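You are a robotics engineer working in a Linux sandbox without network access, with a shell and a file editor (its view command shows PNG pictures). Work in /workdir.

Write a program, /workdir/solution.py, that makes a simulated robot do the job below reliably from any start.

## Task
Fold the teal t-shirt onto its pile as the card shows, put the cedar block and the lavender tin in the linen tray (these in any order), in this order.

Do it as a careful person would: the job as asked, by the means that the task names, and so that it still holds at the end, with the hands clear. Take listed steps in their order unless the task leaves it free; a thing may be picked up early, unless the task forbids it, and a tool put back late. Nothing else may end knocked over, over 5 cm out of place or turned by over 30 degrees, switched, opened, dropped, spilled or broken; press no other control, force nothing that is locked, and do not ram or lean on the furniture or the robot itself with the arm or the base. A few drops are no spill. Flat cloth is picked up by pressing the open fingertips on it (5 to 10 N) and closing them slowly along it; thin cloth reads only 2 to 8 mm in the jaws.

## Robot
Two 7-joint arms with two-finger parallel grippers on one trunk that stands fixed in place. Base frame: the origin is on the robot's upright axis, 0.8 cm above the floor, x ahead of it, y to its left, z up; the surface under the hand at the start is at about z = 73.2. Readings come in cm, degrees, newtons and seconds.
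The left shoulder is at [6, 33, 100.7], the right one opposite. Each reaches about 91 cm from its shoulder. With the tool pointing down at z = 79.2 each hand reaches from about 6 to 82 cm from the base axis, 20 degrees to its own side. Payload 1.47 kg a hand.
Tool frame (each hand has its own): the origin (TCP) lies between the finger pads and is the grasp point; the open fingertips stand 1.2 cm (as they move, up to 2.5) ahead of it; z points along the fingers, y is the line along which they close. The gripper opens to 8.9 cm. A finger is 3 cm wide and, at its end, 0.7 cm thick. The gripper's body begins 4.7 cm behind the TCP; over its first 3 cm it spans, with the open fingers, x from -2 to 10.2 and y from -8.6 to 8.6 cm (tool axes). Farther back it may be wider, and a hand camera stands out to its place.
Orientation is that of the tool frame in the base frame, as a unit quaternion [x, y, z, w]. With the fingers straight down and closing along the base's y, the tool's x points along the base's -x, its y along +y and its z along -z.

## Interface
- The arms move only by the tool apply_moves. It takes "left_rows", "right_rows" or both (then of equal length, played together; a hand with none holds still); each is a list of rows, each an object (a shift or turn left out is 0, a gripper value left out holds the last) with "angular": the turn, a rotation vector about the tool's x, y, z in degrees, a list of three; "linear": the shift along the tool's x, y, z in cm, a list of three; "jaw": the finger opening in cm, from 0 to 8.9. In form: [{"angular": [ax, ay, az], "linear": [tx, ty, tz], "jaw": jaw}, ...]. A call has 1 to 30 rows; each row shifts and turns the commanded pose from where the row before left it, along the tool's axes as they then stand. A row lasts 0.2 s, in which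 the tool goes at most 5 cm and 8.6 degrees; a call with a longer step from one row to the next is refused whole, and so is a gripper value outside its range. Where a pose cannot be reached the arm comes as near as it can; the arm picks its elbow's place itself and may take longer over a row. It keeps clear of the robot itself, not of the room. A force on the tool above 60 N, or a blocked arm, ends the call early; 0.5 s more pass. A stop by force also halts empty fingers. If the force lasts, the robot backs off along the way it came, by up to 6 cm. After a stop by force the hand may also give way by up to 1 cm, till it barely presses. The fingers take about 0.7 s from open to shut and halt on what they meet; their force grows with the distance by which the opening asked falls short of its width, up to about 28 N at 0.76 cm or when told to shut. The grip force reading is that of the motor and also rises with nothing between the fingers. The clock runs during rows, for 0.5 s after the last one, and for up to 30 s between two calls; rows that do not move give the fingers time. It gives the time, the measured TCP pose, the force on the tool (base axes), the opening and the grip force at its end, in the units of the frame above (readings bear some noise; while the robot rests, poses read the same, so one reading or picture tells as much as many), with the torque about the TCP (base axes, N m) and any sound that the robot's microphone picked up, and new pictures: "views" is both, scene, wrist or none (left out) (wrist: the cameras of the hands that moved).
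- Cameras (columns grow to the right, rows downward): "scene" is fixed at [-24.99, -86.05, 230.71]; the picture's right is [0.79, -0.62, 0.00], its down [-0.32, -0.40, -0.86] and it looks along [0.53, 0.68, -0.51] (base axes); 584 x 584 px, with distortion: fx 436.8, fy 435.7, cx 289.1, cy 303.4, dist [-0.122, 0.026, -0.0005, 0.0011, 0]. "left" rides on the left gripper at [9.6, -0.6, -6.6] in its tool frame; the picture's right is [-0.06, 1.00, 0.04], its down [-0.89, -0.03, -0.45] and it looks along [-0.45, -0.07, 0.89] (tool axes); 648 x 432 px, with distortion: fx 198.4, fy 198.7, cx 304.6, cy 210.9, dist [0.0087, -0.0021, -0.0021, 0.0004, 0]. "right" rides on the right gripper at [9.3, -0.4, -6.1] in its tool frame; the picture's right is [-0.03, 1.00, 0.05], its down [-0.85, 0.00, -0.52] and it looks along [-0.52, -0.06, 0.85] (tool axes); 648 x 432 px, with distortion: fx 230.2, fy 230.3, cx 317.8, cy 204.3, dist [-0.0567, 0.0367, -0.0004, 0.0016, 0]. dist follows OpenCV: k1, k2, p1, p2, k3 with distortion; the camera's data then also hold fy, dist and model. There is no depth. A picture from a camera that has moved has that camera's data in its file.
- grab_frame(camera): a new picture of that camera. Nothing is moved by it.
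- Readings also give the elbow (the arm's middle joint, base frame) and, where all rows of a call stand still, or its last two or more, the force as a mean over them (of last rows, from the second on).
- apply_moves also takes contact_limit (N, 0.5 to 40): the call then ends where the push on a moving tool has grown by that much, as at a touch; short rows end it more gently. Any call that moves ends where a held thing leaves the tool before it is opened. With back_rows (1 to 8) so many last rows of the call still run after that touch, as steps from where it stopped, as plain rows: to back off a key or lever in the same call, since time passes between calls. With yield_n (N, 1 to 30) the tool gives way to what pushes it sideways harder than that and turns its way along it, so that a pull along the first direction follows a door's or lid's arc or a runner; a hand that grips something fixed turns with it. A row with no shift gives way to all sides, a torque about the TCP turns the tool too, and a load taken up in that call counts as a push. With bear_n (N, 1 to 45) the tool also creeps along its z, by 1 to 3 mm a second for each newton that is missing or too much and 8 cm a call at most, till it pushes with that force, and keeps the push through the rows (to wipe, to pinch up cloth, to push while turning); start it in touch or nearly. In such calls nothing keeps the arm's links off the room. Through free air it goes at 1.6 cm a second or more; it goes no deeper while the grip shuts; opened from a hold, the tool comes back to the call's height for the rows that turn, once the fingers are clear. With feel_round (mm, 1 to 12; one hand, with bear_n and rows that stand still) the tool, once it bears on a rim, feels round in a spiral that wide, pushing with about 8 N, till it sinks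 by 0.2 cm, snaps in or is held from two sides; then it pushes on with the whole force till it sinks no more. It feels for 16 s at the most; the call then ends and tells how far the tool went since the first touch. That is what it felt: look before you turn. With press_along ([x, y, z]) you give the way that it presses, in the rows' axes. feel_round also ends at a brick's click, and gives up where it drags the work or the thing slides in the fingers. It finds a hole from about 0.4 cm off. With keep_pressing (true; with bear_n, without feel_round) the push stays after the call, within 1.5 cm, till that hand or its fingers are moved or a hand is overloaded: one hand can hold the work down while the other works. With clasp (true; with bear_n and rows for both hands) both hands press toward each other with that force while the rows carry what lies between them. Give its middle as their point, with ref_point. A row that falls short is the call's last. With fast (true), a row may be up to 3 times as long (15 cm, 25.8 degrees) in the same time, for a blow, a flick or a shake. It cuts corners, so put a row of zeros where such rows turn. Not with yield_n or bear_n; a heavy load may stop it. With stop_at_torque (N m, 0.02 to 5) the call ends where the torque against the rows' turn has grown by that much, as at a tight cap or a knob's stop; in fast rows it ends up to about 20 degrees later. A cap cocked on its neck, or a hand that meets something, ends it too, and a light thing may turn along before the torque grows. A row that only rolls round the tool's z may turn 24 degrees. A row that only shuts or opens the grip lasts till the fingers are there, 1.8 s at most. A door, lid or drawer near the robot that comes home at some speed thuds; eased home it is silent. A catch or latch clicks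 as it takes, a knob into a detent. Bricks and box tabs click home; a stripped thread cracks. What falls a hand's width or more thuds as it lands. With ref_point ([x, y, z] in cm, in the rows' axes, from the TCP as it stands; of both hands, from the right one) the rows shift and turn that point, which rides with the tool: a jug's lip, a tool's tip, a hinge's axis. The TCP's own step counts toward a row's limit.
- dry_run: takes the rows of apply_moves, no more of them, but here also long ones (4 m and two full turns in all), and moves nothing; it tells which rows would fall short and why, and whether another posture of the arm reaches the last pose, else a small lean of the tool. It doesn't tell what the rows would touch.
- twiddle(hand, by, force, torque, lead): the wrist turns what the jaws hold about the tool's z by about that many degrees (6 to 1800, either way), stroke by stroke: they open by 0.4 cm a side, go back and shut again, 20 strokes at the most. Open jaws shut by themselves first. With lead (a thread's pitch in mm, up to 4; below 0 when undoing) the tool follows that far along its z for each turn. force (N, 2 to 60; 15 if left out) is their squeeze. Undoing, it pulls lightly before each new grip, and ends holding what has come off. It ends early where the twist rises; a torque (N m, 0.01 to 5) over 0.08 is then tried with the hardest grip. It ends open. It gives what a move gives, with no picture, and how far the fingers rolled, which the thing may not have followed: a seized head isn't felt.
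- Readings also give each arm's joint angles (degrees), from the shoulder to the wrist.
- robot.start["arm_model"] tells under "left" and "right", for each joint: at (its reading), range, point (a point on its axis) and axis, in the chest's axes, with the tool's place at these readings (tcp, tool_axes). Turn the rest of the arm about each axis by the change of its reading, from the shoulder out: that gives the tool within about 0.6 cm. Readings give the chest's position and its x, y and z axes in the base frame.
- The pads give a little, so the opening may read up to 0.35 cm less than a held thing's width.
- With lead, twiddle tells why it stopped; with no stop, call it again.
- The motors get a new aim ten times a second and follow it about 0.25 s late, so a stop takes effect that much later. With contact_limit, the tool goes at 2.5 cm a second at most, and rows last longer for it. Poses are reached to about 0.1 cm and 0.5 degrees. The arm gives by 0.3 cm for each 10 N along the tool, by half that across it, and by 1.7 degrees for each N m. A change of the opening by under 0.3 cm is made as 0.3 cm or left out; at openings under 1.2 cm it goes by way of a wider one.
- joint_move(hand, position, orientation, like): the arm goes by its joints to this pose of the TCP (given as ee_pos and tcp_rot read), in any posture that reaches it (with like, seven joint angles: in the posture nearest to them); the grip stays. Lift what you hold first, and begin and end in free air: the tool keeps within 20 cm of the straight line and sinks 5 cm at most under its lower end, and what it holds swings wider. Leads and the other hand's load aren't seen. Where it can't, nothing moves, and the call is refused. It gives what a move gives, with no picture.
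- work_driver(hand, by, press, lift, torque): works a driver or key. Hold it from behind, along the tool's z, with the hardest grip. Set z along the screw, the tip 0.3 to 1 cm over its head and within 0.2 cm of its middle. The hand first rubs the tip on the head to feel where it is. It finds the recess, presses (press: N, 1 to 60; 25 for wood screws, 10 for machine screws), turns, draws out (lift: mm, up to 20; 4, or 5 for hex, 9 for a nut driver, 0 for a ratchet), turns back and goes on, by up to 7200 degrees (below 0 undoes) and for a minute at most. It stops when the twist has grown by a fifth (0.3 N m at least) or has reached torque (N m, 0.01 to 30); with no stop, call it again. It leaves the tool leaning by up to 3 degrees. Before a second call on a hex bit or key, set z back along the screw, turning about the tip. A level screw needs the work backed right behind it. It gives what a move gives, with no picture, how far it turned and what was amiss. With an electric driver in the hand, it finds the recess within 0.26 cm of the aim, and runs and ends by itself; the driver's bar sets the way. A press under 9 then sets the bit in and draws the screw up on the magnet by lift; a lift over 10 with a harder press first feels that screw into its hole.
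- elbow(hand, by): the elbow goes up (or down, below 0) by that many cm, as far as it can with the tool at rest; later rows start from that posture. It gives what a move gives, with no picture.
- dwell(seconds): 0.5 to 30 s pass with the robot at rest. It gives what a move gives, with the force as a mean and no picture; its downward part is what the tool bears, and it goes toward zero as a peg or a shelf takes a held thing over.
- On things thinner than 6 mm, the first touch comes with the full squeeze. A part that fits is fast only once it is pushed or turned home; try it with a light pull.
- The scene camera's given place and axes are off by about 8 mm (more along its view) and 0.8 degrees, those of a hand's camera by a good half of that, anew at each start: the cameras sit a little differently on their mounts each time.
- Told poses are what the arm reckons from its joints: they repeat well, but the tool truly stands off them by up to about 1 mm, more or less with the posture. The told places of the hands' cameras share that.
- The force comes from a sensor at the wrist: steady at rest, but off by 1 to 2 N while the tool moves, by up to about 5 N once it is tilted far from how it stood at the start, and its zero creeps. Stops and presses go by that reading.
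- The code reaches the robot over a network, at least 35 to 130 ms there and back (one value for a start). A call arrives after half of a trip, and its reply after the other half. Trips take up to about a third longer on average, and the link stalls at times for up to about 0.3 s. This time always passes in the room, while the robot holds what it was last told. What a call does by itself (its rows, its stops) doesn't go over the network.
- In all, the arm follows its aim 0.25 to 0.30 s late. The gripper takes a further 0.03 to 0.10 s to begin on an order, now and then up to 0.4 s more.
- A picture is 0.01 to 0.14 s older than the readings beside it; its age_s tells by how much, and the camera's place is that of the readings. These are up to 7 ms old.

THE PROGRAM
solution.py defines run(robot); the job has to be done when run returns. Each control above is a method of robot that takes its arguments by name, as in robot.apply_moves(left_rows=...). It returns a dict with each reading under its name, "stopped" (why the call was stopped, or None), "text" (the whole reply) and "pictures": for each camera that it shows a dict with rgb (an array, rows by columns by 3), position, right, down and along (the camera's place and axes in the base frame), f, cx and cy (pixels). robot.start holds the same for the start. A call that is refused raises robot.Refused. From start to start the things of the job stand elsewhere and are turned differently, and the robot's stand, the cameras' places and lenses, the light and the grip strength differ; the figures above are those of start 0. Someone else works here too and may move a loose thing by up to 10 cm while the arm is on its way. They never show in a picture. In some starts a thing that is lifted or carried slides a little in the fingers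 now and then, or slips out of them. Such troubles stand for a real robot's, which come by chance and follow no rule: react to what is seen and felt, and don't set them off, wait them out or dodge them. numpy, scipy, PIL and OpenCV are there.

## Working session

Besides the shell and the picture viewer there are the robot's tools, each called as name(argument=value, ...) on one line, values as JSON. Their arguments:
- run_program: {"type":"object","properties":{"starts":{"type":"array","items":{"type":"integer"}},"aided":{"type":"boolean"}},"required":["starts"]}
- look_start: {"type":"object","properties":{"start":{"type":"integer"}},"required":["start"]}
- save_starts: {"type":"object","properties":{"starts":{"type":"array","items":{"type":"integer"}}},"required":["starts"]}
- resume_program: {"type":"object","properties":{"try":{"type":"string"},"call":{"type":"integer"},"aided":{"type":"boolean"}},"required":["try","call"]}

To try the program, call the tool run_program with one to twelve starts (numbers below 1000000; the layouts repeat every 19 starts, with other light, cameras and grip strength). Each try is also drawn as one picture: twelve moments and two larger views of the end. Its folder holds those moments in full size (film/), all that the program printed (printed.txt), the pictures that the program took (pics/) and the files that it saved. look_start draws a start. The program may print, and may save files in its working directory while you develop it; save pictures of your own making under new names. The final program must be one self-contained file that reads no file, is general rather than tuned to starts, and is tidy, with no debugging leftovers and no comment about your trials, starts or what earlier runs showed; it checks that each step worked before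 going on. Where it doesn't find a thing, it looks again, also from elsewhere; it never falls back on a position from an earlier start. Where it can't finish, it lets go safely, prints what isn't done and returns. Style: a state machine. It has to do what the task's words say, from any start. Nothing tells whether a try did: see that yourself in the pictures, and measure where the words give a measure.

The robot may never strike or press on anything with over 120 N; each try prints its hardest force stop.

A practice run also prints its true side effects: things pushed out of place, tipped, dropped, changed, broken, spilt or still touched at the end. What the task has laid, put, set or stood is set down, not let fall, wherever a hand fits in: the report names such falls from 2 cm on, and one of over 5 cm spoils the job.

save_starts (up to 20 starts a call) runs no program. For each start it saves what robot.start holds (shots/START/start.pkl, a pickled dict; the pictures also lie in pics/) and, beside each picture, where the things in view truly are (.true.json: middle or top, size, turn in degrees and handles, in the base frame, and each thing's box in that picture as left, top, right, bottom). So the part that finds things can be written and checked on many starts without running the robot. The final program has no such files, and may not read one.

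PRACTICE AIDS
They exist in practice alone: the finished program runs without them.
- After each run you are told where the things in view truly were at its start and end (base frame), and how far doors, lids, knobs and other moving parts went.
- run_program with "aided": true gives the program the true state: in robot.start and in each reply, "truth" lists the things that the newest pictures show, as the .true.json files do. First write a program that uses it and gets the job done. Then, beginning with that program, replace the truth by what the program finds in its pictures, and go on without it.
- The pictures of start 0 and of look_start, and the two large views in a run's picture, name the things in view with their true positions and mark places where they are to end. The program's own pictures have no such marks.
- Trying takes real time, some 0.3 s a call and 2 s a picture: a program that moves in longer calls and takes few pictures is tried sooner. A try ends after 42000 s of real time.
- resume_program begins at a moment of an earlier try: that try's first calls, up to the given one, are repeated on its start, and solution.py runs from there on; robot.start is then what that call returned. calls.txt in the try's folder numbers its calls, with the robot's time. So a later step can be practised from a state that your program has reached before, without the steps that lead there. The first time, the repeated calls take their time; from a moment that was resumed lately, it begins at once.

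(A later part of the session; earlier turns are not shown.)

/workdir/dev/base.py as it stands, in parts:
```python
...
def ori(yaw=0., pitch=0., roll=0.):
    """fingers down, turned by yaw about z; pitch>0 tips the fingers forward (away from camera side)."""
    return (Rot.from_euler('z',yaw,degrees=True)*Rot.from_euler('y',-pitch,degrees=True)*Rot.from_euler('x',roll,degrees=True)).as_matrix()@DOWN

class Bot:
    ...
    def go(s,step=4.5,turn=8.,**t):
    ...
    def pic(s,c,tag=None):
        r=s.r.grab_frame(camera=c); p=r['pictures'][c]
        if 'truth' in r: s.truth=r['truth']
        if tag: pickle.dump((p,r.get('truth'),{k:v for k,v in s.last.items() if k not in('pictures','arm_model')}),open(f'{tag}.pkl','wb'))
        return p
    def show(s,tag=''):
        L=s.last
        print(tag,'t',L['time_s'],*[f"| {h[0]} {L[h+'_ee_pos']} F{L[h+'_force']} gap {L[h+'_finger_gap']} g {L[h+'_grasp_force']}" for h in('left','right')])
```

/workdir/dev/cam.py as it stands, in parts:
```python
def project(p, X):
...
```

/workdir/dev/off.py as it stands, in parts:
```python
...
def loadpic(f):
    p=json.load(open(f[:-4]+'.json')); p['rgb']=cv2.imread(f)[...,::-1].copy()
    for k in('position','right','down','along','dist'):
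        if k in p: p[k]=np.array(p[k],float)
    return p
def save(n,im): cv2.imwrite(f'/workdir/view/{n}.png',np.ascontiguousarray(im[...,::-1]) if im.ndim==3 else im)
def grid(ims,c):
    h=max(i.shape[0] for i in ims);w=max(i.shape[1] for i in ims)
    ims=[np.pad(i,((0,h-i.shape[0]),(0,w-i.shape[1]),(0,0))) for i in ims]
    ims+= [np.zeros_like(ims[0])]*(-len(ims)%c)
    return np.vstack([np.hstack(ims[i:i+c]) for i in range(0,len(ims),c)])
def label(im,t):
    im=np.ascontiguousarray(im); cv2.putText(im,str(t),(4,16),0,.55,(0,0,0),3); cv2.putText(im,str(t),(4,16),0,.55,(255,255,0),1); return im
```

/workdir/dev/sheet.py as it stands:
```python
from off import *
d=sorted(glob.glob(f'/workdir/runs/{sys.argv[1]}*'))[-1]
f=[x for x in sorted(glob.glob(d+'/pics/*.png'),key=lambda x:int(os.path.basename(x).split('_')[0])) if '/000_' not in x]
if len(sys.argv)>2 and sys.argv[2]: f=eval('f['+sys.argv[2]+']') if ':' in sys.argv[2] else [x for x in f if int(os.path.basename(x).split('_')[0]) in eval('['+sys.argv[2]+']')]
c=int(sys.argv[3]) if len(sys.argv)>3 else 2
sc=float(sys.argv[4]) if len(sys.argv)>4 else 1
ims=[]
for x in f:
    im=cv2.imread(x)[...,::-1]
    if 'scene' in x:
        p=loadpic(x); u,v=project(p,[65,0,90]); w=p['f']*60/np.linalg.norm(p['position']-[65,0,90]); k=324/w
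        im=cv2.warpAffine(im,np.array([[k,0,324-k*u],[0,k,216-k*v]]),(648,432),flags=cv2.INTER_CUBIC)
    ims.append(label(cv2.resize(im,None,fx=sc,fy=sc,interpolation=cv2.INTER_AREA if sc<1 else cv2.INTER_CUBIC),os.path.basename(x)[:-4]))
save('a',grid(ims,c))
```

View /workdir/view/a.png

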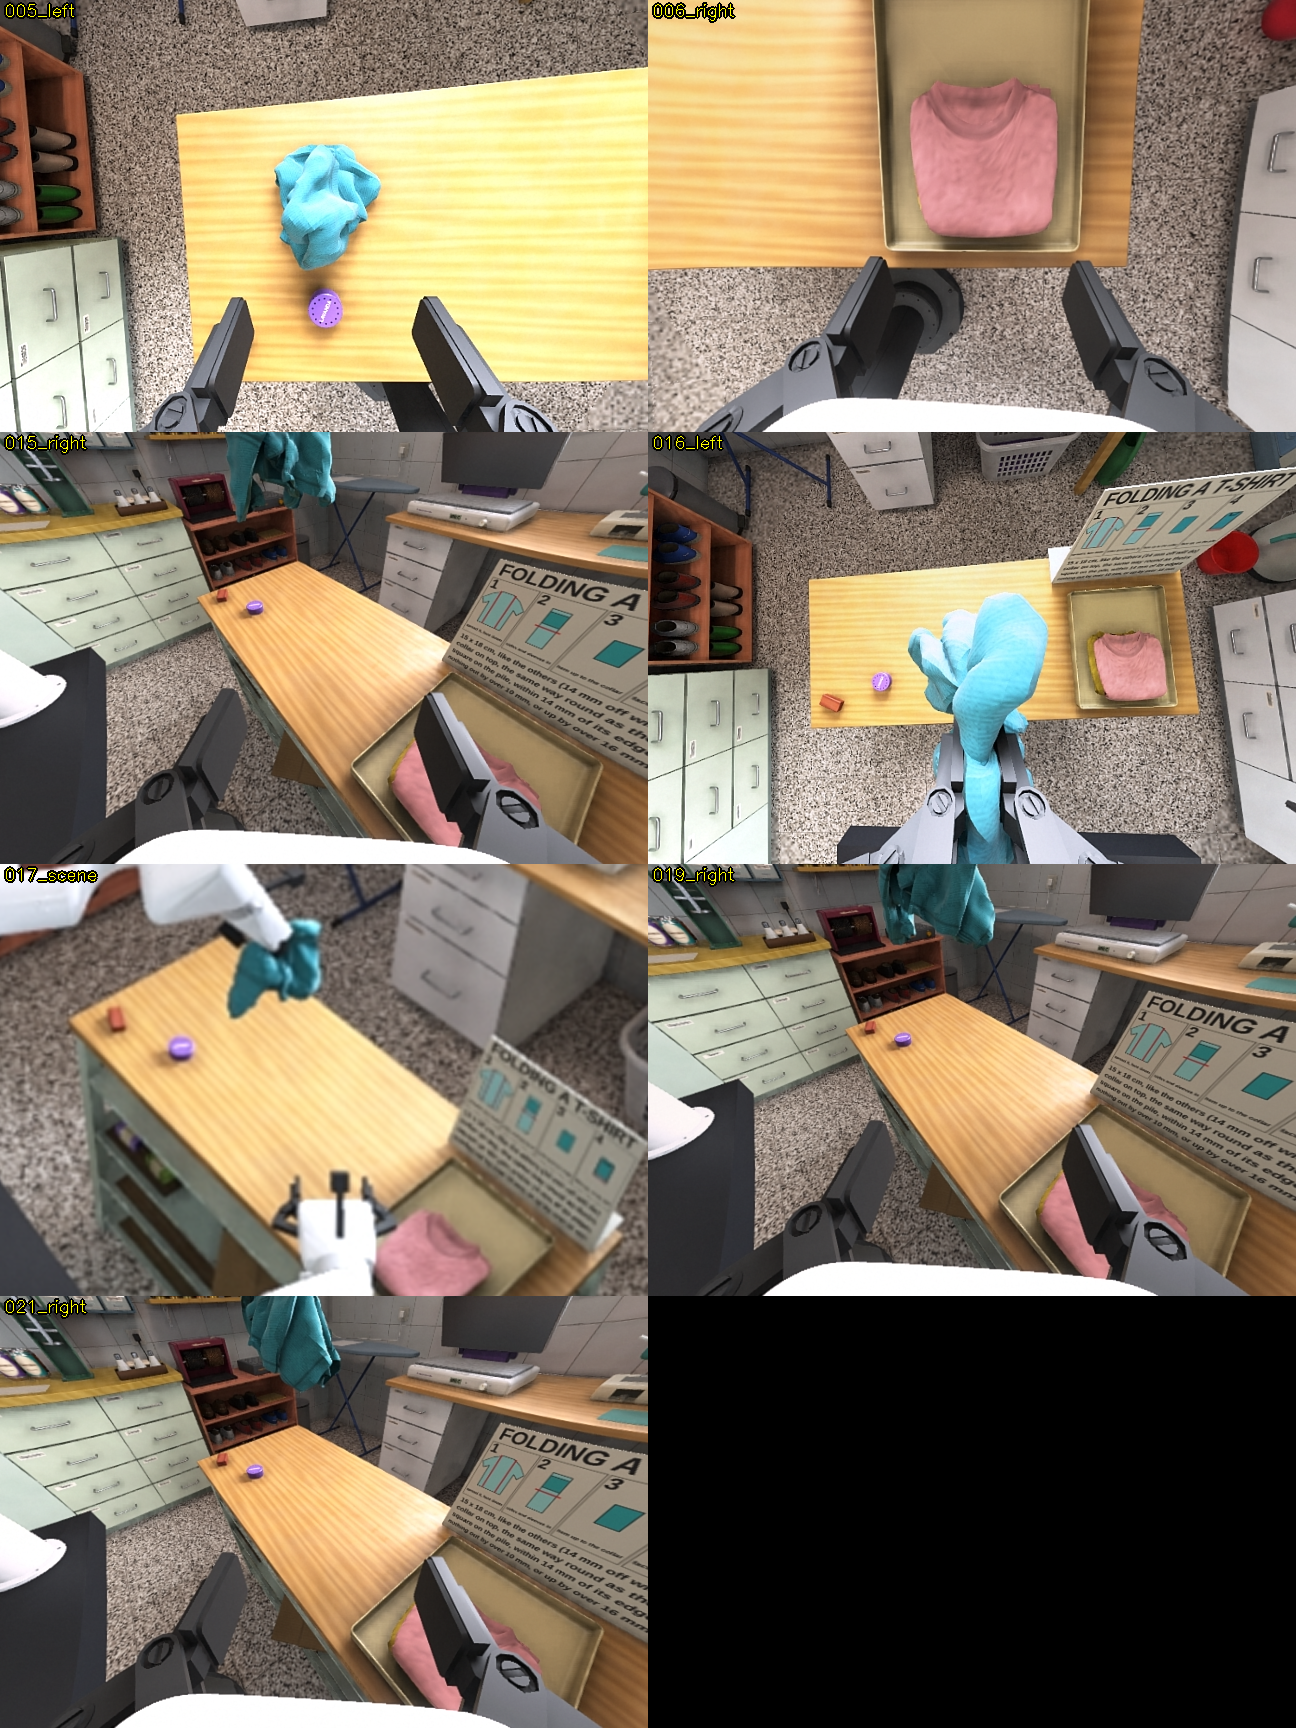

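```bash
which gcc g++ cc clang tcc rustc go as ld; python3 -m pip list 2>/dev/null | head -40; python3 -V; lscpu | egrep 'Model name|^CPU\(s\)|Thread|Flags' | cut -c1-900
```

```text
Python 3.13.15which: no gcc in (/usr/local/sbin:/usr/local/bin:/usr/sbin:/usr/bin:/sbin:/bin)
which: no g++ in (/usr/local/sbin:/usr/local/bin:/usr/sbin:/usr/bin:/sbin:/bin)
which: no cc in (/usr/local/sbin:/usr/local/bin:/usr/sbin:/usr/bin:/sbin:/bin)
which: no clang in (/usr/local/sbin:/usr/local/bin:/usr/sbin:/usr/bin:/sbin:/bin)
which: no tcc in (/usr/local/sbin:/usr/local/bin:/usr/sbin:/usr/bin:/sbin:/bin)
which: no rustc in (/usr/local/sbin:/usr/local/bin:/usr/sbin:/usr/bin:/sbin:/bin)
which: no go in (/usr/local/sbin:/usr/local/bin:/usr/sbin:/usr/bin:/sbin:/bin)
which: no as in (/usr/local/sbin:/usr/local/bin:/usr/sbin:/usr/bin:/sbin:/bin)
which: no ld in (/usr/local/sbin:/usr/local/bin:/usr/sbin:/usr/bin:/sbin:/bin)
bash: lscpu: command not found
```

```bash
cd /workdir/dev && cat >> base.py <<'EOF'
def rz(a): return Rot.from_euler('z',a,degrees=True).as_matrix()
def fwd(yaw,tilt,roll=0):
    return rz(yaw)@ori(180,-tilt)@rz(roll)
def jm(b,h,p,R,like=(20,20,0,100,0,50,0)):
    b.last=b.r.joint_move(hand=h,position=list(map(float,p)),orientation=Rot.from_matrix(R).as_quat().tolist(),like=list(like))
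def tip(p,R,j=None): return (np.array(p,float)-2.45*R[:,2],R,j)
def campose(p,target,h):
    p=np.array(p,float); d=np.array(target,float)-p
    yaw=np.degrees(np.arctan2(d[1],d[0])); el=np.degrees(np.arctan2(np.hypot(d[0],d[1]),-d[2]))
    R=fwd(yaw,el+29); return (p-R@np.array([9.5,0,-6.4]),R)
START=int(os.getcwd().split('start')[-1].split('_')[0]) if 'start' in os.getcwd() else -1
def shirt(b,tag=''):
    for o in b.last.get('truth') or getattr(b,'truth',[]):
        if 'teal' in o['name']: print(tag,o['own_corners'],'neck',o['neck'],'top',o['top_z'],o['lies_open'])
EOF
cat > e3.py <<'EOF'
def run(robot):
    b=Bot(robot); t0=time.time(); print(time.ctime())
    def sh(tag): b.show(f'{tag} real {time.time()-t0:.0f}')
    def pinch(hs,jaws,f=6):
        b.last=robot.apply_moves(**{h+'_rows':[({'jaw':j} if j is not None else {}) for j in jaws] for h in hs},bear_n=f); sh('pinch')
    def pics(*cs):
        for c in cs: b.pic(c)
        b.last['truth']=b.truth; shirt(b)
    jm(b,'left',[52,20,104],fwd(-10,10))
    jm(b,'right',[52,-25,104],fwd(10,10))
    z=74.2
    if START==11:
        b.go(left=([45,30,100],),right=([62,-12,97],fwd(0,29)));pics('right')
        b.go(right=([75,-13,84],fwd(0,32)));pics('right')
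        b.go(right=tip([51.5,-20.5,z+4],fwd(-7,0),3),left=campose([50,5,90],[52,-20,78],'left'))
        b.go(right=tip([51.5,-20.5,z+.6],fwd(-7,0),3));sh('down')
        pinch(['right'],[None,None,None]);pics('left')
        pinch(['right'],[2,1,0]);pics('left','right')
        b.go(right=tip([53,-18,z+8],fwd(-7,0)));sh('up');pics('left','right')
        b.go(right=tip([51.5,-20.5,z+.6],fwd(-7,0)))
        b.go(right=(None,None,3))
        b.go(right=tip([51.5,-20.5,z+8],fwd(-7,0)));sh('rel');pics('left','right')
    if START==30:
        R=fwd(0,30)
        b.go(right=tip([66,-15,z+4],R,4),left=campose([58,12,90],[66,-15,78],'left'))
        b.go(right=tip([66,-15,z+1.0],R,4));sh('down')
        pinch(['right'],[None,None,None,3,2,1,0]);pics('left','right')
        b.go(right=tip([66,-15,z+8],R));sh('up');pics('left','right')
        b.go(right=tip([66,-15,z+1],R))
        b.go(right=(None,None,4))
        b.go(right=tip([66,-15,z+8],R));sh('rel');pics('left','right')
    if START==49:
        R=fwd(-7,35);L=fwd(-20,35)
        a=np.array([80.3,4.5,z]);c=np.array([76.5,-29.5,z]);u=np.array([0,0,1.])
        b.go(right=tip(c+4*u,R,3.5),left=tip(a+4*u,L,3.5))
        b.go(right=tip(c+u,R),left=tip(a+u,L));sh('down')
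        pinch(['left','right'],[None,None,None,2.5,1.3,0])
        b.go(right=tip([70,-28.5,z+38],R),left=tip([74,5.5,z+38],L));sh('up');pics('left','right','scene')
        b.go(right=tip([80,-29.5,z+28],fwd(-7,55)),left=tip([84,4.5,z+28],fwd(-20,55)));sh('out');pics('scene')
        b.go(right=tip([54,-26.5,z+1.5],R),left=tip([58,7.5,z+1.5],L));sh('laid')
        b.go(right=(None,None,3.5),left=(None,None,3.5))
        b.go(right=tip([52,-28,z+9],R),left=tip([56,10,z+9],L))
        b.go(left=([45,30,100],),right=([62,-12,97],fwd(0,29)));pics('right')
    if START==1:
        z=75
        b.go(left=tip([74,14,z+18],fwd(-15,30),4),right=campose([45,-35,108],[65,-5,100],'right'));pics('left')
        b.go(left=tip([74,14,z+2],fwd(-15,30),4));sh('down')
        b.go(left=(None,None,0));sh('shut')
        b.go(left=tip([70,5,z+30],fwd(-15,30)))
        b.go(left=tip([65,-5,z+45],fwd(-30,60)));sh('up');pics('right','scene')
        b.go(left=tip([65,-18,z+30],fwd(-30,60)))
        b.go(left=tip([65,15,z+12],fwd(-30,40)),right=([60,-18,97],fwd(0,29)));sh('lay');pics('right','left')
    print(time.ctime())
EOF
cat base.py e3.py > ../solution.py
```

```text
(no output)
```

run_program(starts=[11,30,49,1], aided=true)

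```text
start 11: the program ran to its end; ended at 25 s after 21 calls; force stops 0; side effects: none; picture: runs/006_start11/film.png
truly, at the start (base frame, cm): teal baby t-shirt middle [69.1, -11.4, 74.5], its own corners (two of the hem, then the upper outer ends) [[52.7, 4.2, 74.4], [49.4, -22.5, 74.7], [75.3, -33.3, 74.5], [80.4, 8.2, 74.5]], the middle of its top edge [85.1, -13.4, 74.4], 100% lying open; cedar block middle [61.3, 29.3, 75.2], turned -73.0 degrees; linen tray top [64.4, -53.7, 74.6], turned -98.0 degrees; lavender tin middle [59.9, 15.2, 75.3], turned 0.0 degrees
truly, at the end (base frame, cm): teal baby t-shirt middle [68.4, -11.8, 74.5], its own corners (two of the hem, then the upper outer ends) [[51.5, 2.8, 74.4], [49.6, -22.3, 74.4], [73.5, -32.5, 74.4], [79.1, 8.0, 74.5]], the middle of its top edge [84.5, -13.5, 74.4], 100% lying open; cedar block middle [61.3, 29.3, 75.2], turned -73.0 degrees; linen tray top [64.4, -53.7, 74.6], turned -98.0 degrees; folded baby t-shirt middle [59.7, -53.6, 77.6], turned -97.0 degrees; folded baby t-shirt middle [60.4, -53.0, 75.6], turned -100.0 degrees; linen tray middle [64.4, -53.7, 75.3], turned -98.0 degrees; brown carton left bottom flap middle [59.4, -4.8, 40.6], turned to 0.0 degrees (shut 90.0, open 0.0); brown carton front bottom flap middle [56.9, -7.3, 39.9], turned to 0.0 degrees (shut 90.0, open 0.0); brown carton back bottom flap middle [46.7, -20.9, 40.9], turned to 0.0 degrees (shut 90.0, open 0.0); brown carton back wall middle [54.2, -26.6, 40.9], turned to 178.0 degrees (shut 90.0, open 0.0)
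truly, parts that move: brown carton back bottom flap turns from 90 (shut) to 0 (open) degrees: 0 at the start, 0 to 0 on the way, 0 at the end; brown carton back wall turns from 90 (shut) to 0 (open) degrees: 178 at the start, 178 to 178 on the way, 178 at the end; brown carton left bottom flap turns from 90 (shut) to 0 (open) degrees: 0 at the start, 0 to 0 on the way, 0 at the end; brown carton front bottom flap turns from 90 (shut) to 0 (open) degrees: 0 at the start, 0 to 0 on the way, 0 at the end; brown carton back top flap turns from 90 (shut) to 0 (open) degrees: 0 at the start, 0 to 0 on the way, 0 at the end
Mon Jan  4 11:26:01 2027
 [[52.7, 4.2, 74.4], [49.4, -22.5, 74.7], [75.3, -33.3, 74.5], [80.4, 8.2, 74.5]] neck [85.1, -13.4, 74.4] top 75.1 1.0
 [[52.7, 4.2, 74.4], [49.4, -22.5, 74.7], [75.3, -33.3, 74.5], [80.4, 8.2, 74.5]] neck [85.1, -13.4, 74.4] top 75.1 1.0
down real 17 t 17.3 | l [50.6, -1.96, 80.93] F[0.3, -0.2, 0.2] gap 8.88 g 0.1 | r [51.5, -20.53, 77.2] F[0.2, 0.1, 0.0] gap 3.0 g 0.1
pinch real 26 t 18.5 | l [50.6, -1.95, 80.93] F[0.2, -0.3, 0.1] gap 8.88 g 0.1 | r [51.6, -20.46, 76.92] F[-1.8, 0.0, 7.1] gap 3.0 g 0.5
 [[52.7, 4.2, 74.4], [49.5, -22.5, 74.4], [75.3, -33.3, 74.5], [80.4, 8.3, 74.5]] neck [85.1, -13.4, 74.4] top 75.1 1.0
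pinch real 45 t 20.6 | l [50.6, -1.95, 80.93] F[0.3, -0.3, 0.2] gap 8.88 g 0.0 | r [51.63, -20.45, 76.94] F[0.3, 0.7, 4.9] gap 0.4 g 17.1
 [[51.8, 3.0, 74.4], [49.8, -21.3, 74.3], [75.3, -33.3, 74.3], [79.4, 8.1, 74.5]] neck [84.8, -13.3, 74.4] top 75.5 1.0
up real 55 t 21.7 | l [50.61, -1.95, 80.92] F[0.2, -0.5, 0.1] gap 8.88 g 0.1 | r [52.86, -17.99, 84.3] F[-0.1, 0.3, 0.1] gap 0.4 g 17.1
 [[51.6, 2.8, 74.4], [51.0, -18.7, 81.1], [73.5, -32.5, 74.4], [79.2, 8.1, 74.5]] neck [84.6, -13.5, 74.4] top 82.9 0.98
rel real 77 t 25.1 | l [50.61, -1.95, 80.92] F[0.2, 0.0, 0.0] gap 8.88 g 0.1 | r [51.51, -20.6, 84.66] F[-0.1, 0.1, 0.0] gap 3.0 g 0.0
 [[51.5, 2.8, 74.4], [49.6, -22.3, 74.4], [73.5, -32.5, 74.4], [79.1, 8.0, 74.5]] neck [84.5, -13.5, 74.4] top 76.3 1.0
Mon Jan  4 11:27:19 2027

start 30: the program ran to its end; ended at 21 s after 15 calls; force stops 0; side effects: baby tin is still touched; picture: runs/006_start30/film.png
truly, at the start (base frame, cm): teal baby t-shirt middle [69.1, -11.4, 74.5], its own corners (two of the hem, then the upper outer ends) [[52.7, 4.2, 74.4], [49.4, -22.5, 74.7], [75.3, -33.3, 74.5], [80.4, 8.2, 74.5]], the middle of its top edge [85.1, -13.4, 74.4], 100% lying open; cedar block middle [61.3, 29.3, 75.2], turned -73.0 degrees; linen tray top [64.4, -53.7, 74.6], turned -98.0 degrees; lavender tin middle [59.9, 15.2, 75.3], turned 0.0 degrees
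truly, at the end (base frame, cm): teal baby t-shirt middle [68.2, -12.5, 74.8], its own corners (two of the hem, then the upper outer ends) [[52.5, -1.0, 74.4], [54.2, -21.8, 74.4], [70.3, -30.4, 74.3], [77.6, 5.6, 74.4]], the middle of its top edge [83.2, -15.7, 74.4], 79% lying open; linen tray top [64.4, -53.7, 74.6], turned -98.0 degrees; lavender tin middle [61.4, 14.3, 75.3], turned -3.0 degrees; folded baby t-shirt middle [60.4, -53.0, 75.6], turned -100.0 degrees; folded baby t-shirt middle [59.7, -53.6, 77.6], turned -97.0 degrees; linen tray middle [64.4, -53.7, 75.3], turned -98.0 degrees; olive soap middle [57.0, 13.6, 42.2], turned -96.0 degrees; brown carton left bottom flap middle [59.4, -4.8, 40.6], turned to 0.0 degrees (shut 90.0, open 0.0); folding card middle [88.2, -53.2, 85.9], turned -95.0 degrees; soap drying board middle [65.7, 18.9, 40.2], turned -94.0 degrees
truly, parts that move: brown carton left bottom flap turns from 90 (shut) to 0 (open) degrees: 0 at the start, 0 to 0 on the way, 0 at the end; brown carton front bottom flap turns from 90 (shut) to 0 (open) degrees: 0 at the start, 0 to 0 on the way, 0 at the end; brown carton back wall turns from 90 (shut) to 0 (open) degrees: 178 at the start, 178 to 178 on the way, 178 at the end; brown carton back top flap turns from 90 (shut) to 0 (open) degrees: 0 at the start, 0 to 0 on the way, 0 at the end; brown carton back bottom flap turns from 90 (shut) to 0 (open) degrees: 0 at the start, 0 to 0 on the way, 0 at the end
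Mon Jan  4 11:26:01 2027
down real 11 t 11.7 | l [60.57, 4.75, 82.54] F[-0.5, -0.7, 21.9] gap 8.89 g 0.1 | r [64.75, -14.97, 77.3] F[-0.7, -0.1, 0.5] gap 4.0 g 0.1
pinch real 44 t 15.5 | l [60.55, 4.77, 82.54] F[-0.7, -0.6, 21.6] gap 8.89 g 0.0 | r [65.13, -14.88, 77.23] F[-0.6, -1.0, 6.5] gap 0.36 g 28.6
 [[53.3, 1.9, 74.4], [51.3, -22.5, 74.5], [73.7, -32.2, 74.4], [78.9, 7.4, 74.4]] neck [85.3, -13.7, 74.4] top 76.6 0.95
up real 63 t 17.5 | l [60.57, 4.77, 82.54] F[-0.4, -0.6, 21.3] gap 8.89 g 0.1 | r [64.8, -15.05, 83.81] F[-0.7, -0.2, 0.2] gap 0.36 g 28.4
 [[52.9, -1.3, 74.4], [55.3, -21.8, 74.4], [70.2, -30.0, 74.4], [77.5, 5.5, 74.5]] neck [83.4, -15.6, 74.4] top 82.8 0.77
rel real 88 t 20.9 | l [60.58, 4.78, 82.54] F[-0.6, -0.4, 22.3] gap 8.89 g 0.0 | r [64.74, -15.0, 84.38] F[-0.7, -0.3, 0.2] gap 3.95 g 0.1
 [[52.5, -1.0, 74.4], [54.2, -21.8, 74.4], [70.3, -30.4, 74.3], [77.6, 5.6, 74.4]] neck [83.2, -15.7, 74.4] top 77.5 0.79
Mon Jan  4 11:27:30 2027

start 49: the program ran to its end; ended at 35 s after 16 calls; force stops 0; side effects: none; picture: runs/006_start49/film.png
truly, at the start (base frame, cm): teal baby t-shirt middle [69.1, -11.4, 74.5], its own corners (two of the hem, then the upper outer ends) [[52.7, 4.2, 74.4], [49.4, -22.5, 74.7], [75.3, -33.3, 74.5], [80.4, 8.2, 74.5]], the middle of its top edge [85.1, -13.4, 74.4], 100% lying open; cedar block middle [61.3, 29.3, 75.2], turned -73.0 degrees; linen tray top [64.4, -53.7, 74.6], turned -98.0 degrees; lavender tin middle [59.9, 15.2, 75.3], turned 0.0 degrees; folded baby t-shirt middle [59.7, -53.6, 77.6], turned -97.0 degrees; folded baby t-shirt middle [60.4, -53.0, 75.6], turned -100.0 degrees; linen tray middle [64.4, -53.7, 75.3], turned -98.0 degrees; folding card middle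 [88.2, -53.2, 85.9], turned -95.0 degrees
truly, at the end (base frame, cm): teal baby t-shirt middle [61.6, -11.0, 74.8], its own corners (two of the hem, then the upper outer ends) [[79.0, 0.5, 74.4], [75.7, -25.8, 74.4], [52.9, -29.7, 75.6], [58.5, 8.6, 75.4]], the middle of its top edge [61.2, -10.9, 74.8], 75% lying open; cedar block middle [61.3, 29.3, 75.2], turned -73.0 degrees; linen tray top [64.4, -53.7, 74.6], turned -98.0 degrees; lavender tin middle [59.9, 15.2, 75.3], turned 0.0 degrees
truly, parts that move: brown carton back top flap turns from 90 (shut) to 0 (open) degrees: 0 at the start, 0 to 0 on the way, 0 at the end; brown carton left wall turns from 90 (shut) to 0 (open) degrees: 2 at the start, 2 to 2 on the way, 2 at the end; brown carton back wall turns from 90 (shut) to 0 (open) degrees: 178 at the start, 178 to 178 on the way, 178 at the end; brown carton back bottom flap turns from 90 (shut) to 0 (open) degrees: 0 at the start, 0 to 0 on the way, 0 at the end; brown carton left bottom flap turns from 90 (shut) to 0 (open) degrees: 0 at the start, 0 to 0 on the way, 0 at the end; brown carton front bottom flap turns from 90 (shut) to 0 (open) degrees: 0 at the start, 0 to 0 on the way, 0 at the end
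Mon Jan  4 11:26:00 2027
down real 11 t 10.9 | l [79.07, 5.01, 77.36] F[0.6, -0.5, 2.1] gap 3.51 g 1.2 | r [75.29, -29.38, 77.32] F[0.6, 0.4, 1.8] gap 3.49 g 0.2
pinch real 116 t 22.7 | l [79.33, 4.64, 77.31] F[-1.0, -2.1, 7.5] gap 0.2 g 28.1 | r [75.49, -29.14, 77.29] F[-0.8, 1.9, 6.8] gap 0.43 g 3.4
up real 134 t 25.1 | l [72.85, 6.05, 113.54] F[0.2, -2.1, -0.7] gap 0.2 g 28.4 | r [68.79, -28.39, 113.67] F[0.4, 1.6, -0.6] gap 0.41 g 2.6
 [[71.4, 1.6, 86.7], [67.3, -24.2, 86.6], [69.2, -29.8, 109.4], [73.7, 6.9, 109.7]] neck [75.7, -12.4, 106.9] top 112.0 0.27
out real 148 t 26.9 | l [82.23, 5.28, 103.81] F[0.4, -1.7, 0.4] gap 0.2 g 27.9 | r [78.04, -29.27, 103.66] F[0.2, 2.2, -0.7] gap 0.41 g 2.9
 [[82.5, 0.7, 76.5], [78.2, -25.2, 76.2], [79.9, -30.9, 99.7], [84.3, 5.9, 100.2]] neck [85.7, -13.2, 97.1] top 102.8 0.25
laid real 169 t 29.4 | l [56.79, 7.94, 77.72] F[-0.1, -1.8, 1.1] gap 0.2 g 28.2 | r [52.55, -26.42, 77.84] F[0.3, 1.9, 0.4] gap 0.41 g 3.1
 [[79.0, 0.5, 74.4], [75.7, -25.8, 74.4], [52.9, -29.7, 75.6], [58.5, 8.6, 75.4]] neck [61.2, -10.9, 74.8] top 76.7 0.75
Mon Jan  4 11:29:10 2027

start 1: the program ran to its end; ended at 28 s after 14 calls; force stops 0; side effects: baby tee is still touched; picture: runs/006_start1/film.png
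truly, at the start (base frame, cm): teal baby t-shirt middle [79.9, 12.0, 78.3], its own corners (two of the hem, then the upper outer ends) [[84.9, 15.4, 75.1], [81.4, 14.1, 75.1], [71.9, 17.4, 75.6], [82.8, 2.7, 75.1]], the middle of its top edge [71.4, 8.0, 75.7], 24% lying open; cedar block middle [59.1, 25.7, 75.9], turned -95.0 degrees; linen tray top [65.2, -46.6, 75.4], turned -92.0 degrees; lavender tin middle [59.2, 11.0, 76.1], turned -18.0 degrees; folded baby t-shirt middle [60.7, -47.0, 78.4], turned -91.0 degrees; folded baby t-shirt middle [61.2, -46.4, 76.4], turned -93.0 degrees
truly, at the end (base frame, cm): teal baby t-shirt middle [65.3, -0.4, 77.7], its own corners (two of the hem, then the upper outer ends) [[66.2, -4.0, 75.1], [60.3, -4.5, 76.3], [62.5, 17.2, 84.7], [65.2, -15.7, 75.4]], the middle of its top edge [55.6, 2.1, 76.1], 42% lying open; cedar block middle [59.1, 25.7, 75.9], turned -95.0 degrees; linen tray top [65.2, -46.6, 75.4], turned -92.0 degrees; lavender tin middle [59.2, 11.0, 76.1], turned -18.0 degrees; folded baby t-shirt middle [60.7, -47.0, 78.4], turned -91.0 degrees; folded baby t-shirt middle [61.2, -46.4, 76.4], turned -93.0 degrees; linen tray middle [65.2, -46.6, 76.1], turned -92.0 degrees
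Mon Jan  4 11:26:30 2027
 [[84.9, 15.4, 75.1], [81.4, 14.1, 75.1], [71.9, 17.4, 75.6], [82.8, 2.7, 75.1]] neck [71.4, 8.0, 75.7] top 86.2 0.24
down real 14 t 12.4 | l [72.71, 14.38, 79.08] F[0.0, -0.1, 0.0] gap 3.96 g 0.1 | r [49.86, -27.67, 100.69] F[-0.4, 0.4, 0.1] gap 8.88 g 0.1
shut real 58 t 18.1 | l [72.7, 14.38, 79.08] F[0.1, 0.0, -0.1] gap 0.24 g 12.2 | r [49.87, -27.67, 100.69] F[-0.6, 0.5, 0.0] gap 8.88 g 0.0
up real 79 t 21.8 | l [63.16, -3.98, 121.38] F[0.5, -0.5, -0.3] gap 0.24 g 11.7 | r [49.87, -27.67, 100.68] F[-0.2, 0.6, 0.2] gap 8.88 g 0.1
 [[67.0, -1.5, 82.7], [62.0, -8.4, 95.0], [61.9, -2.9, 118.7], [68.1, -9.6, 84.1]] neck [60.3, -12.6, 102.5] top 120.1 0.15
lay real 114 t 27.8 | l [63.55, 15.74, 88.91] F[0.3, -0.1, -0.4] gap 0.24 g 12.0 | r [60.02, -18.06, 97.06] F[-0.3, 0.4, 0.2] gap 8.88 g 0.1
 [[66.2, -4.0, 75.1], [60.3, -4.5, 76.3], [62.4, 17.3, 84.7], [65.2, -15.7, 75.4]] neck [55.6, 2.1, 76.1] top 87.2 0.42
Mon Jan  4 11:28:26 2027
```

```bash
cd /workdir/dev && python3 sheet.py 006_start11 "" 3 && cp ../view/a.png ../view/b.png && python3 sheet.py 006_start49 "" 3 && cp ../view/a.png ../view/c.png; python3 - <<'EOF'
from off import *
f=[x for d in('006_start30','006_start1') for x in sorted(glob.glob(f'/workdir/runs/{d}/pics/*.png')) if '/000_' not in x and 'scene' not in x]
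f=[f[i] for i in(0,2,5,7,8,9)]
save('a',grid([label(cv2.imread(x)[...,::-1],x[-24:]) for x in f],3))
EOF
```

```text
(no output)
```

View /workdir/view/b.png

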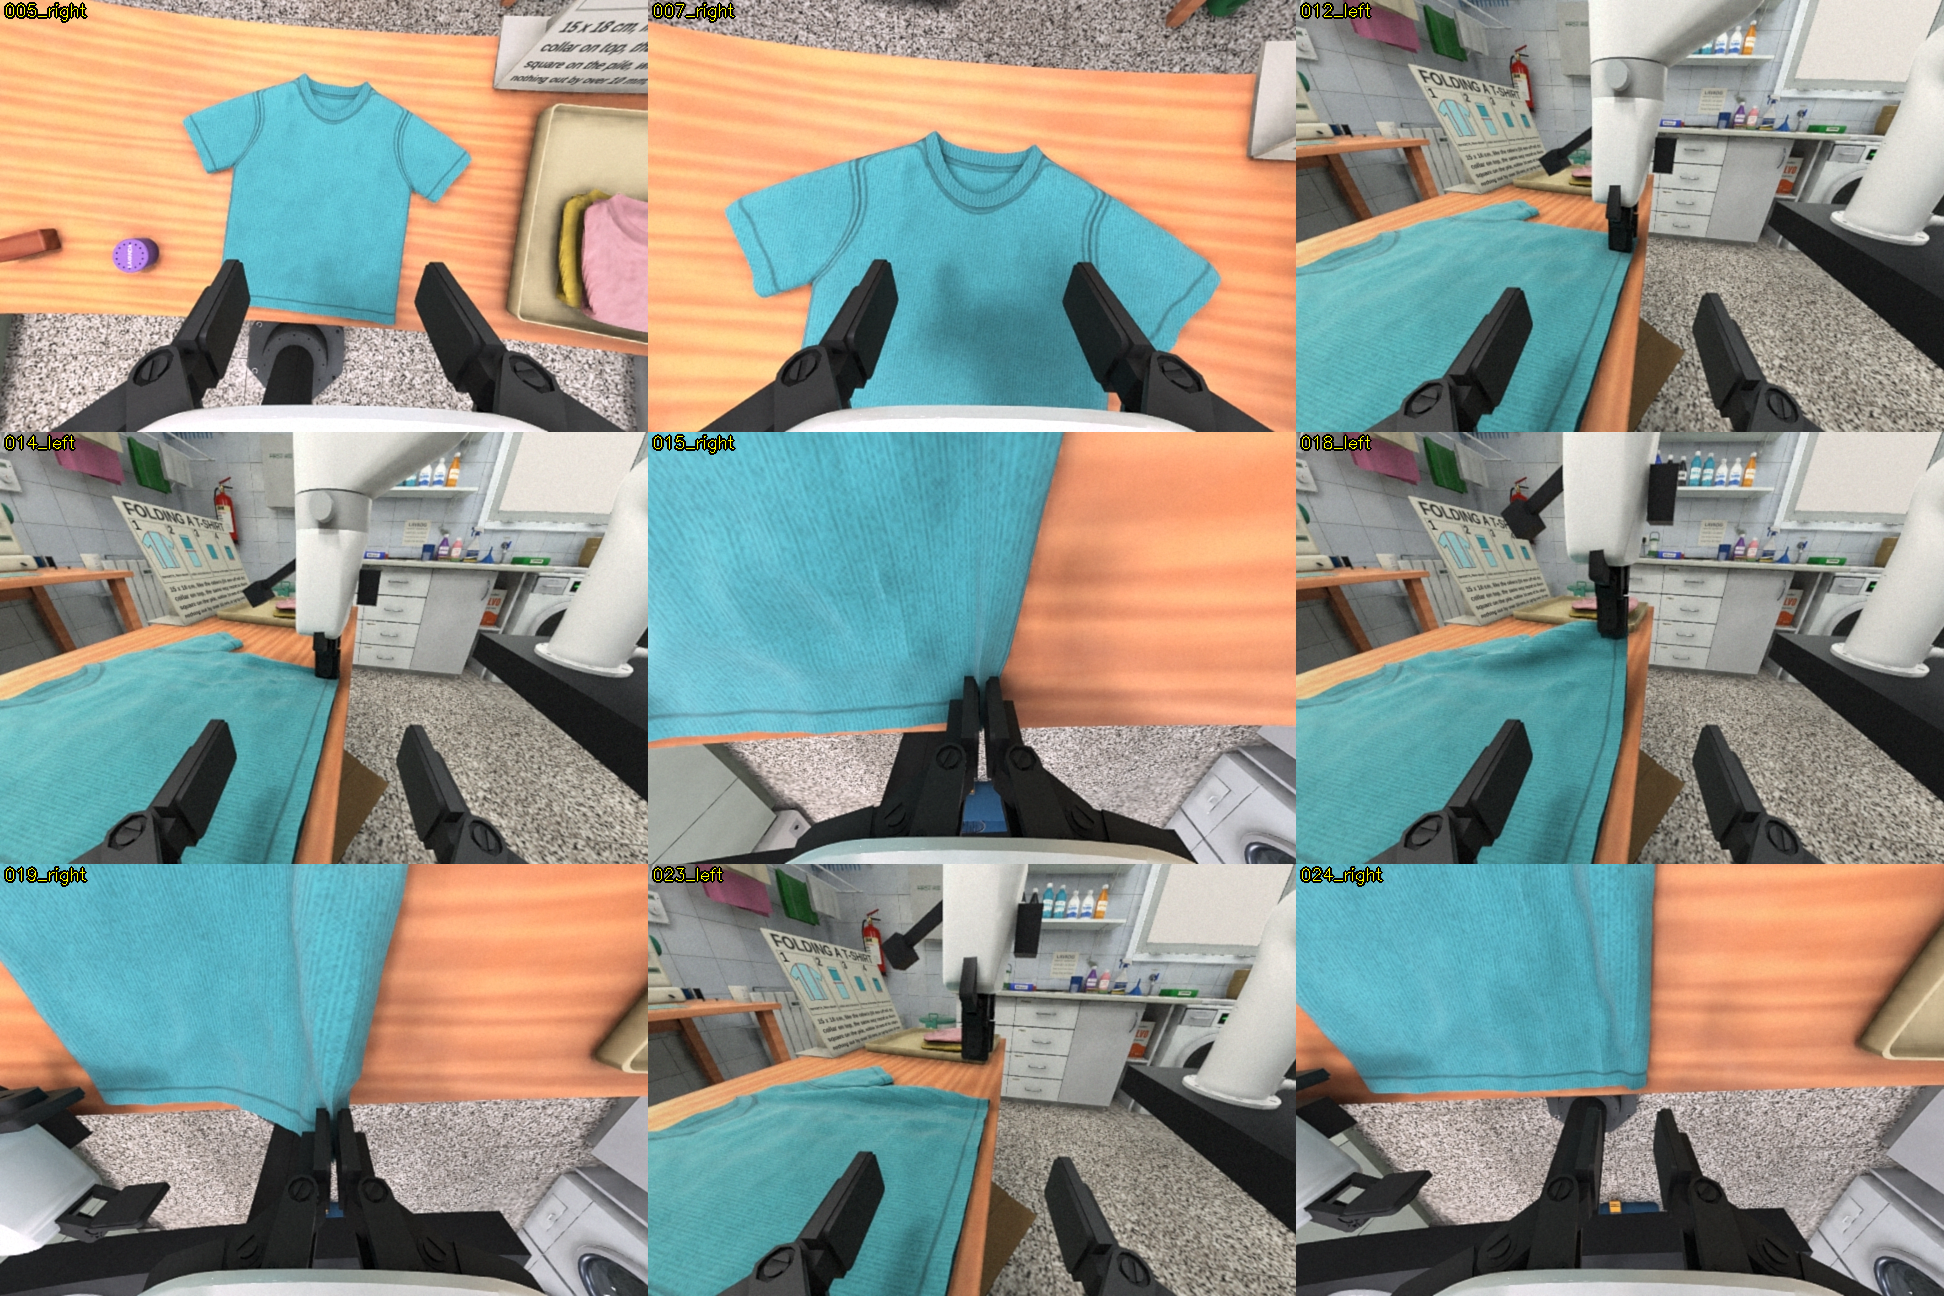

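View /workdir/view/c.png

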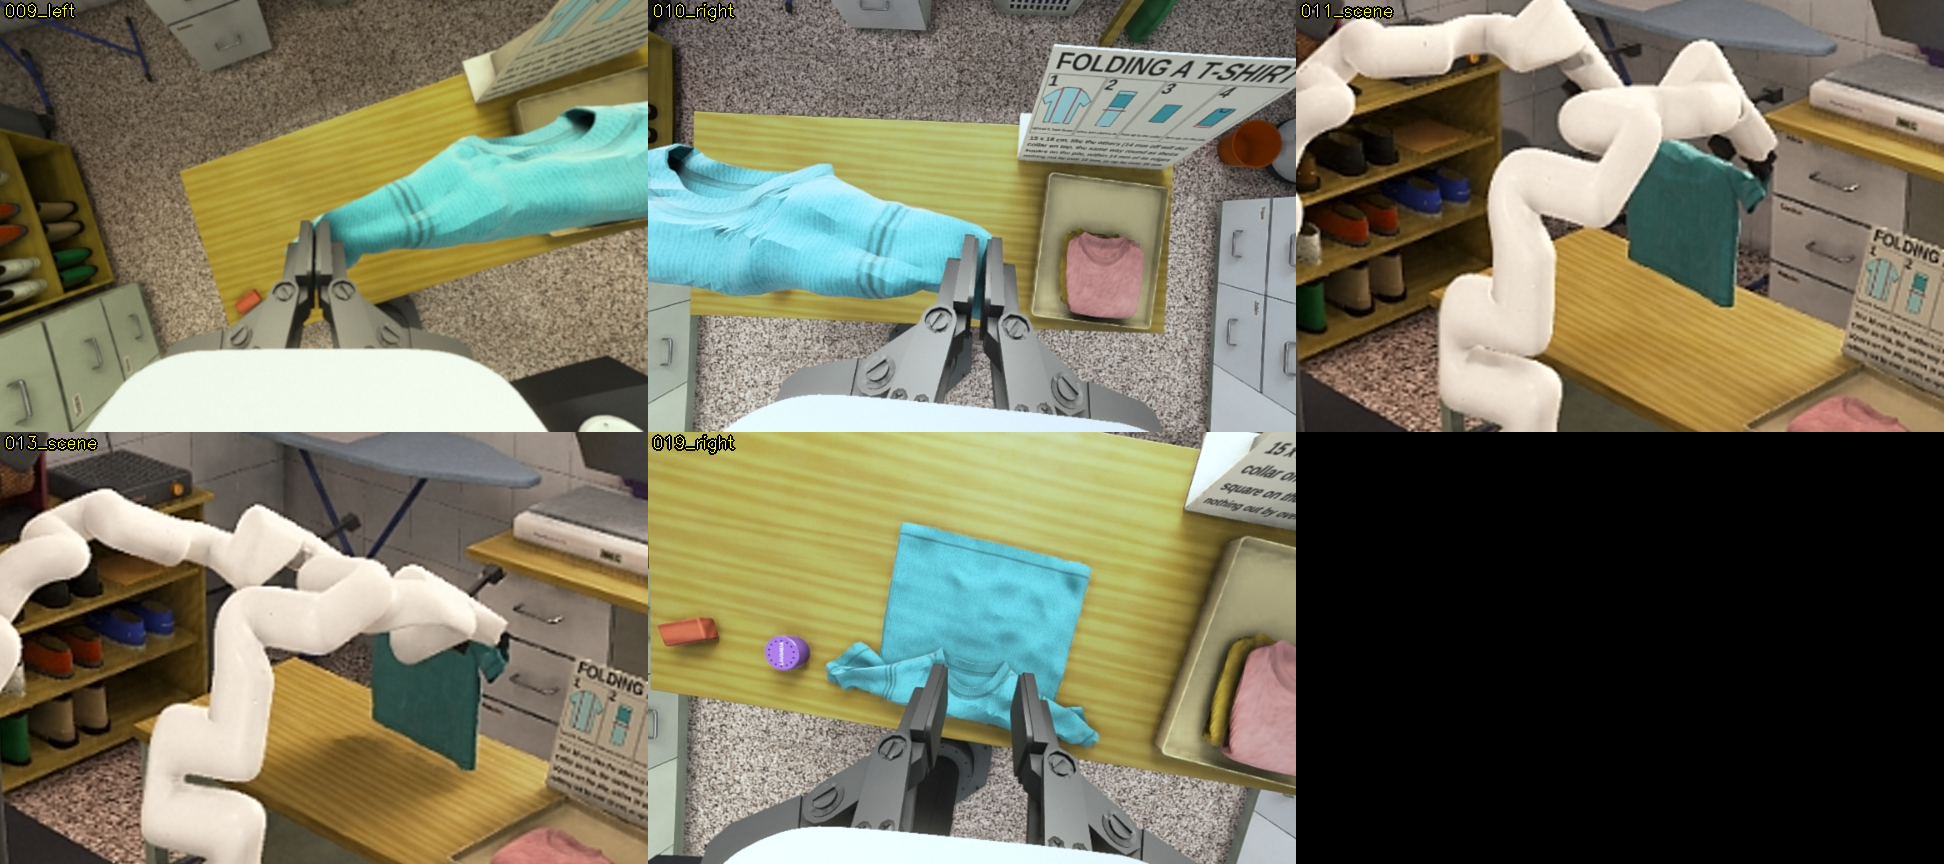

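View /workdir/view/a.png

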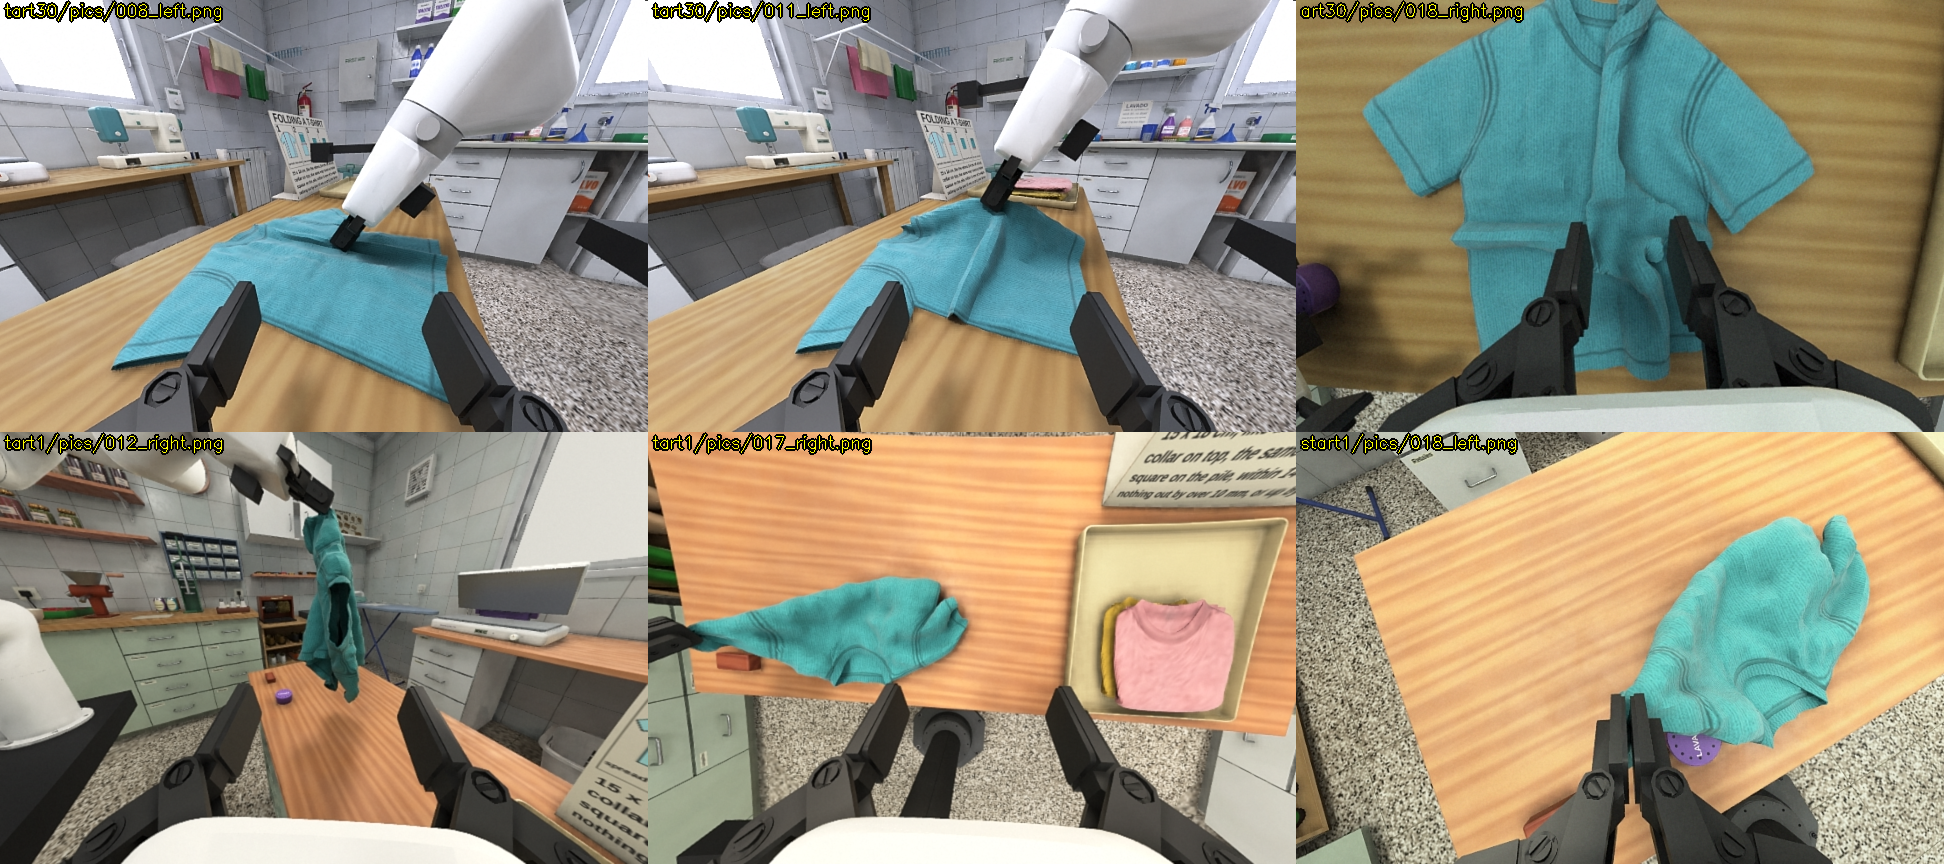

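```bash
cd /workdir/dev && python3 - <<'EOF'
from off import *
A=np.array([52.7,4.2]);B=np.array([49.4,-22.5]);O=(A+B)/2;ex=(B-A)/np.linalg.norm(B-A);ey=np.array([-ex[1],ex[0]])
for q in([75.3,-33.3],[80.4,8.2],[85.1,-13.4],A,B): print((np.array(q)-O)@ex,(np.array(q)-O)@ey)
ims=[]
for n in('005','007'):
    p=loadpic(f'/workdir/runs/006_start11/pics/{n}_right.png')
    s=20;U,V=np.meshgrid(np.arange(-24*s,24*s)/s,38-np.arange(0,40*s)/s)
    X=O+U[...,None]*ex+V[...,None]*ey
    uv=project(p,np.dstack([X,np.full_like(U,74.5)])).astype(np.float32)
    im=cv2.remap(p['rgb'],uv[...,0],uv[...,1],cv2.INTER_CUBIC)
    f=im.astype(int);m=((f[...,2]-f[...,0]>0)&(f[...,1]-f[...,0]>10)).astype(np.uint8)
    c=max(cv2.findContours(m,0,1)[0],key=len);c=cv2.approxPolyDP(c,5,True)[:,0]
    print(np.c_[c[:,0]/s-24,38-c[:,1]/s].round(1).tolist())
    for k in range(-20,25,5): cv2.line(im,((k+24)*s,0),((k+24)*s,800),(0,0,0),1)
    for k in range(0,40,5): cv2.line(im,(0,(38-k)*s),(960,(38-k)*s),(0,0,0),1)
    ims.append(im)
save('a',np.hstack(ims))
EOF
```

```text
20.993073193530478 27.029167169764445
-20.81911593132977 27.000174292730993
0.04125909423990928 34.314185079747155
-13.45157983286722 3.247949042780916e-15
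13.451579832867216 3.639586526537425e-15
[[-21.0, 26.2], [-20.8, 25.4], [-16.8, 19.1], [-13.4, 20.4], [-13.0, 20.1], [-13.0, 6.0], [-12.8, 5.8], [-12.2, 6.4], [-11.6, 6.6], [-10.2, 6.1], [-8.6, 1.8], [-8.4, 0.3], [12.8, 0.0], [13.4, 0.4], [13.4, 19.8], [13.7, 20.3], [16.7, 19.0], [17.5, 19.4], [21.3, 25.6], [20.3, 27.0], [13.7, 30.6], [6.4, 33.8], [4.9, 35.0], [2.6, 34.1], [-2.4, 34.2], [-4.6, 35.1], [-5.8, 34.0], [-15.6, 29.6]]
[[-21.0, 26.2], [-17.2, 19.3], [-16.6, 19.2], [-13.0, 20.8], [-12.8, 15.3], [-11.5, 15.8], [-8.2, 23.2], [-7.1, 23.5], [-6.6, 22.6], [-6.9, 22.6], [-7.1, 21.8], [-6.5, 21.0], [-6.2, 21.4], [-6.6, 21.4], [-6.1, 21.6], [-6.2, 21.0], [-5.9, 20.8], [-6.2, 20.6], [-5.8, 20.5], [-6.8, 14.0], [-7.4, 12.8], [-8.2, 12.6], [-8.4, 11.6], [-8.0, 11.1], [13.0, 13.8], [13.2, 15.3], [12.1, 16.4], [8.9, 22.0], [9.5, 25.4], [10.8, 25.8], [16.7, 19.2], [17.5, 19.2], [21.3, 25.8], [20.6, 27.0], [17.3, 29.1], [6.1, 34.3], [4.7, 35.4], [2.6, 34.4], [-0.9, 34.3], [-3.3, 34.8], [-4.5, 35.5], [-6.1, 34.2], [-17.7, 28.8], [-20.0, 27.4]]
```

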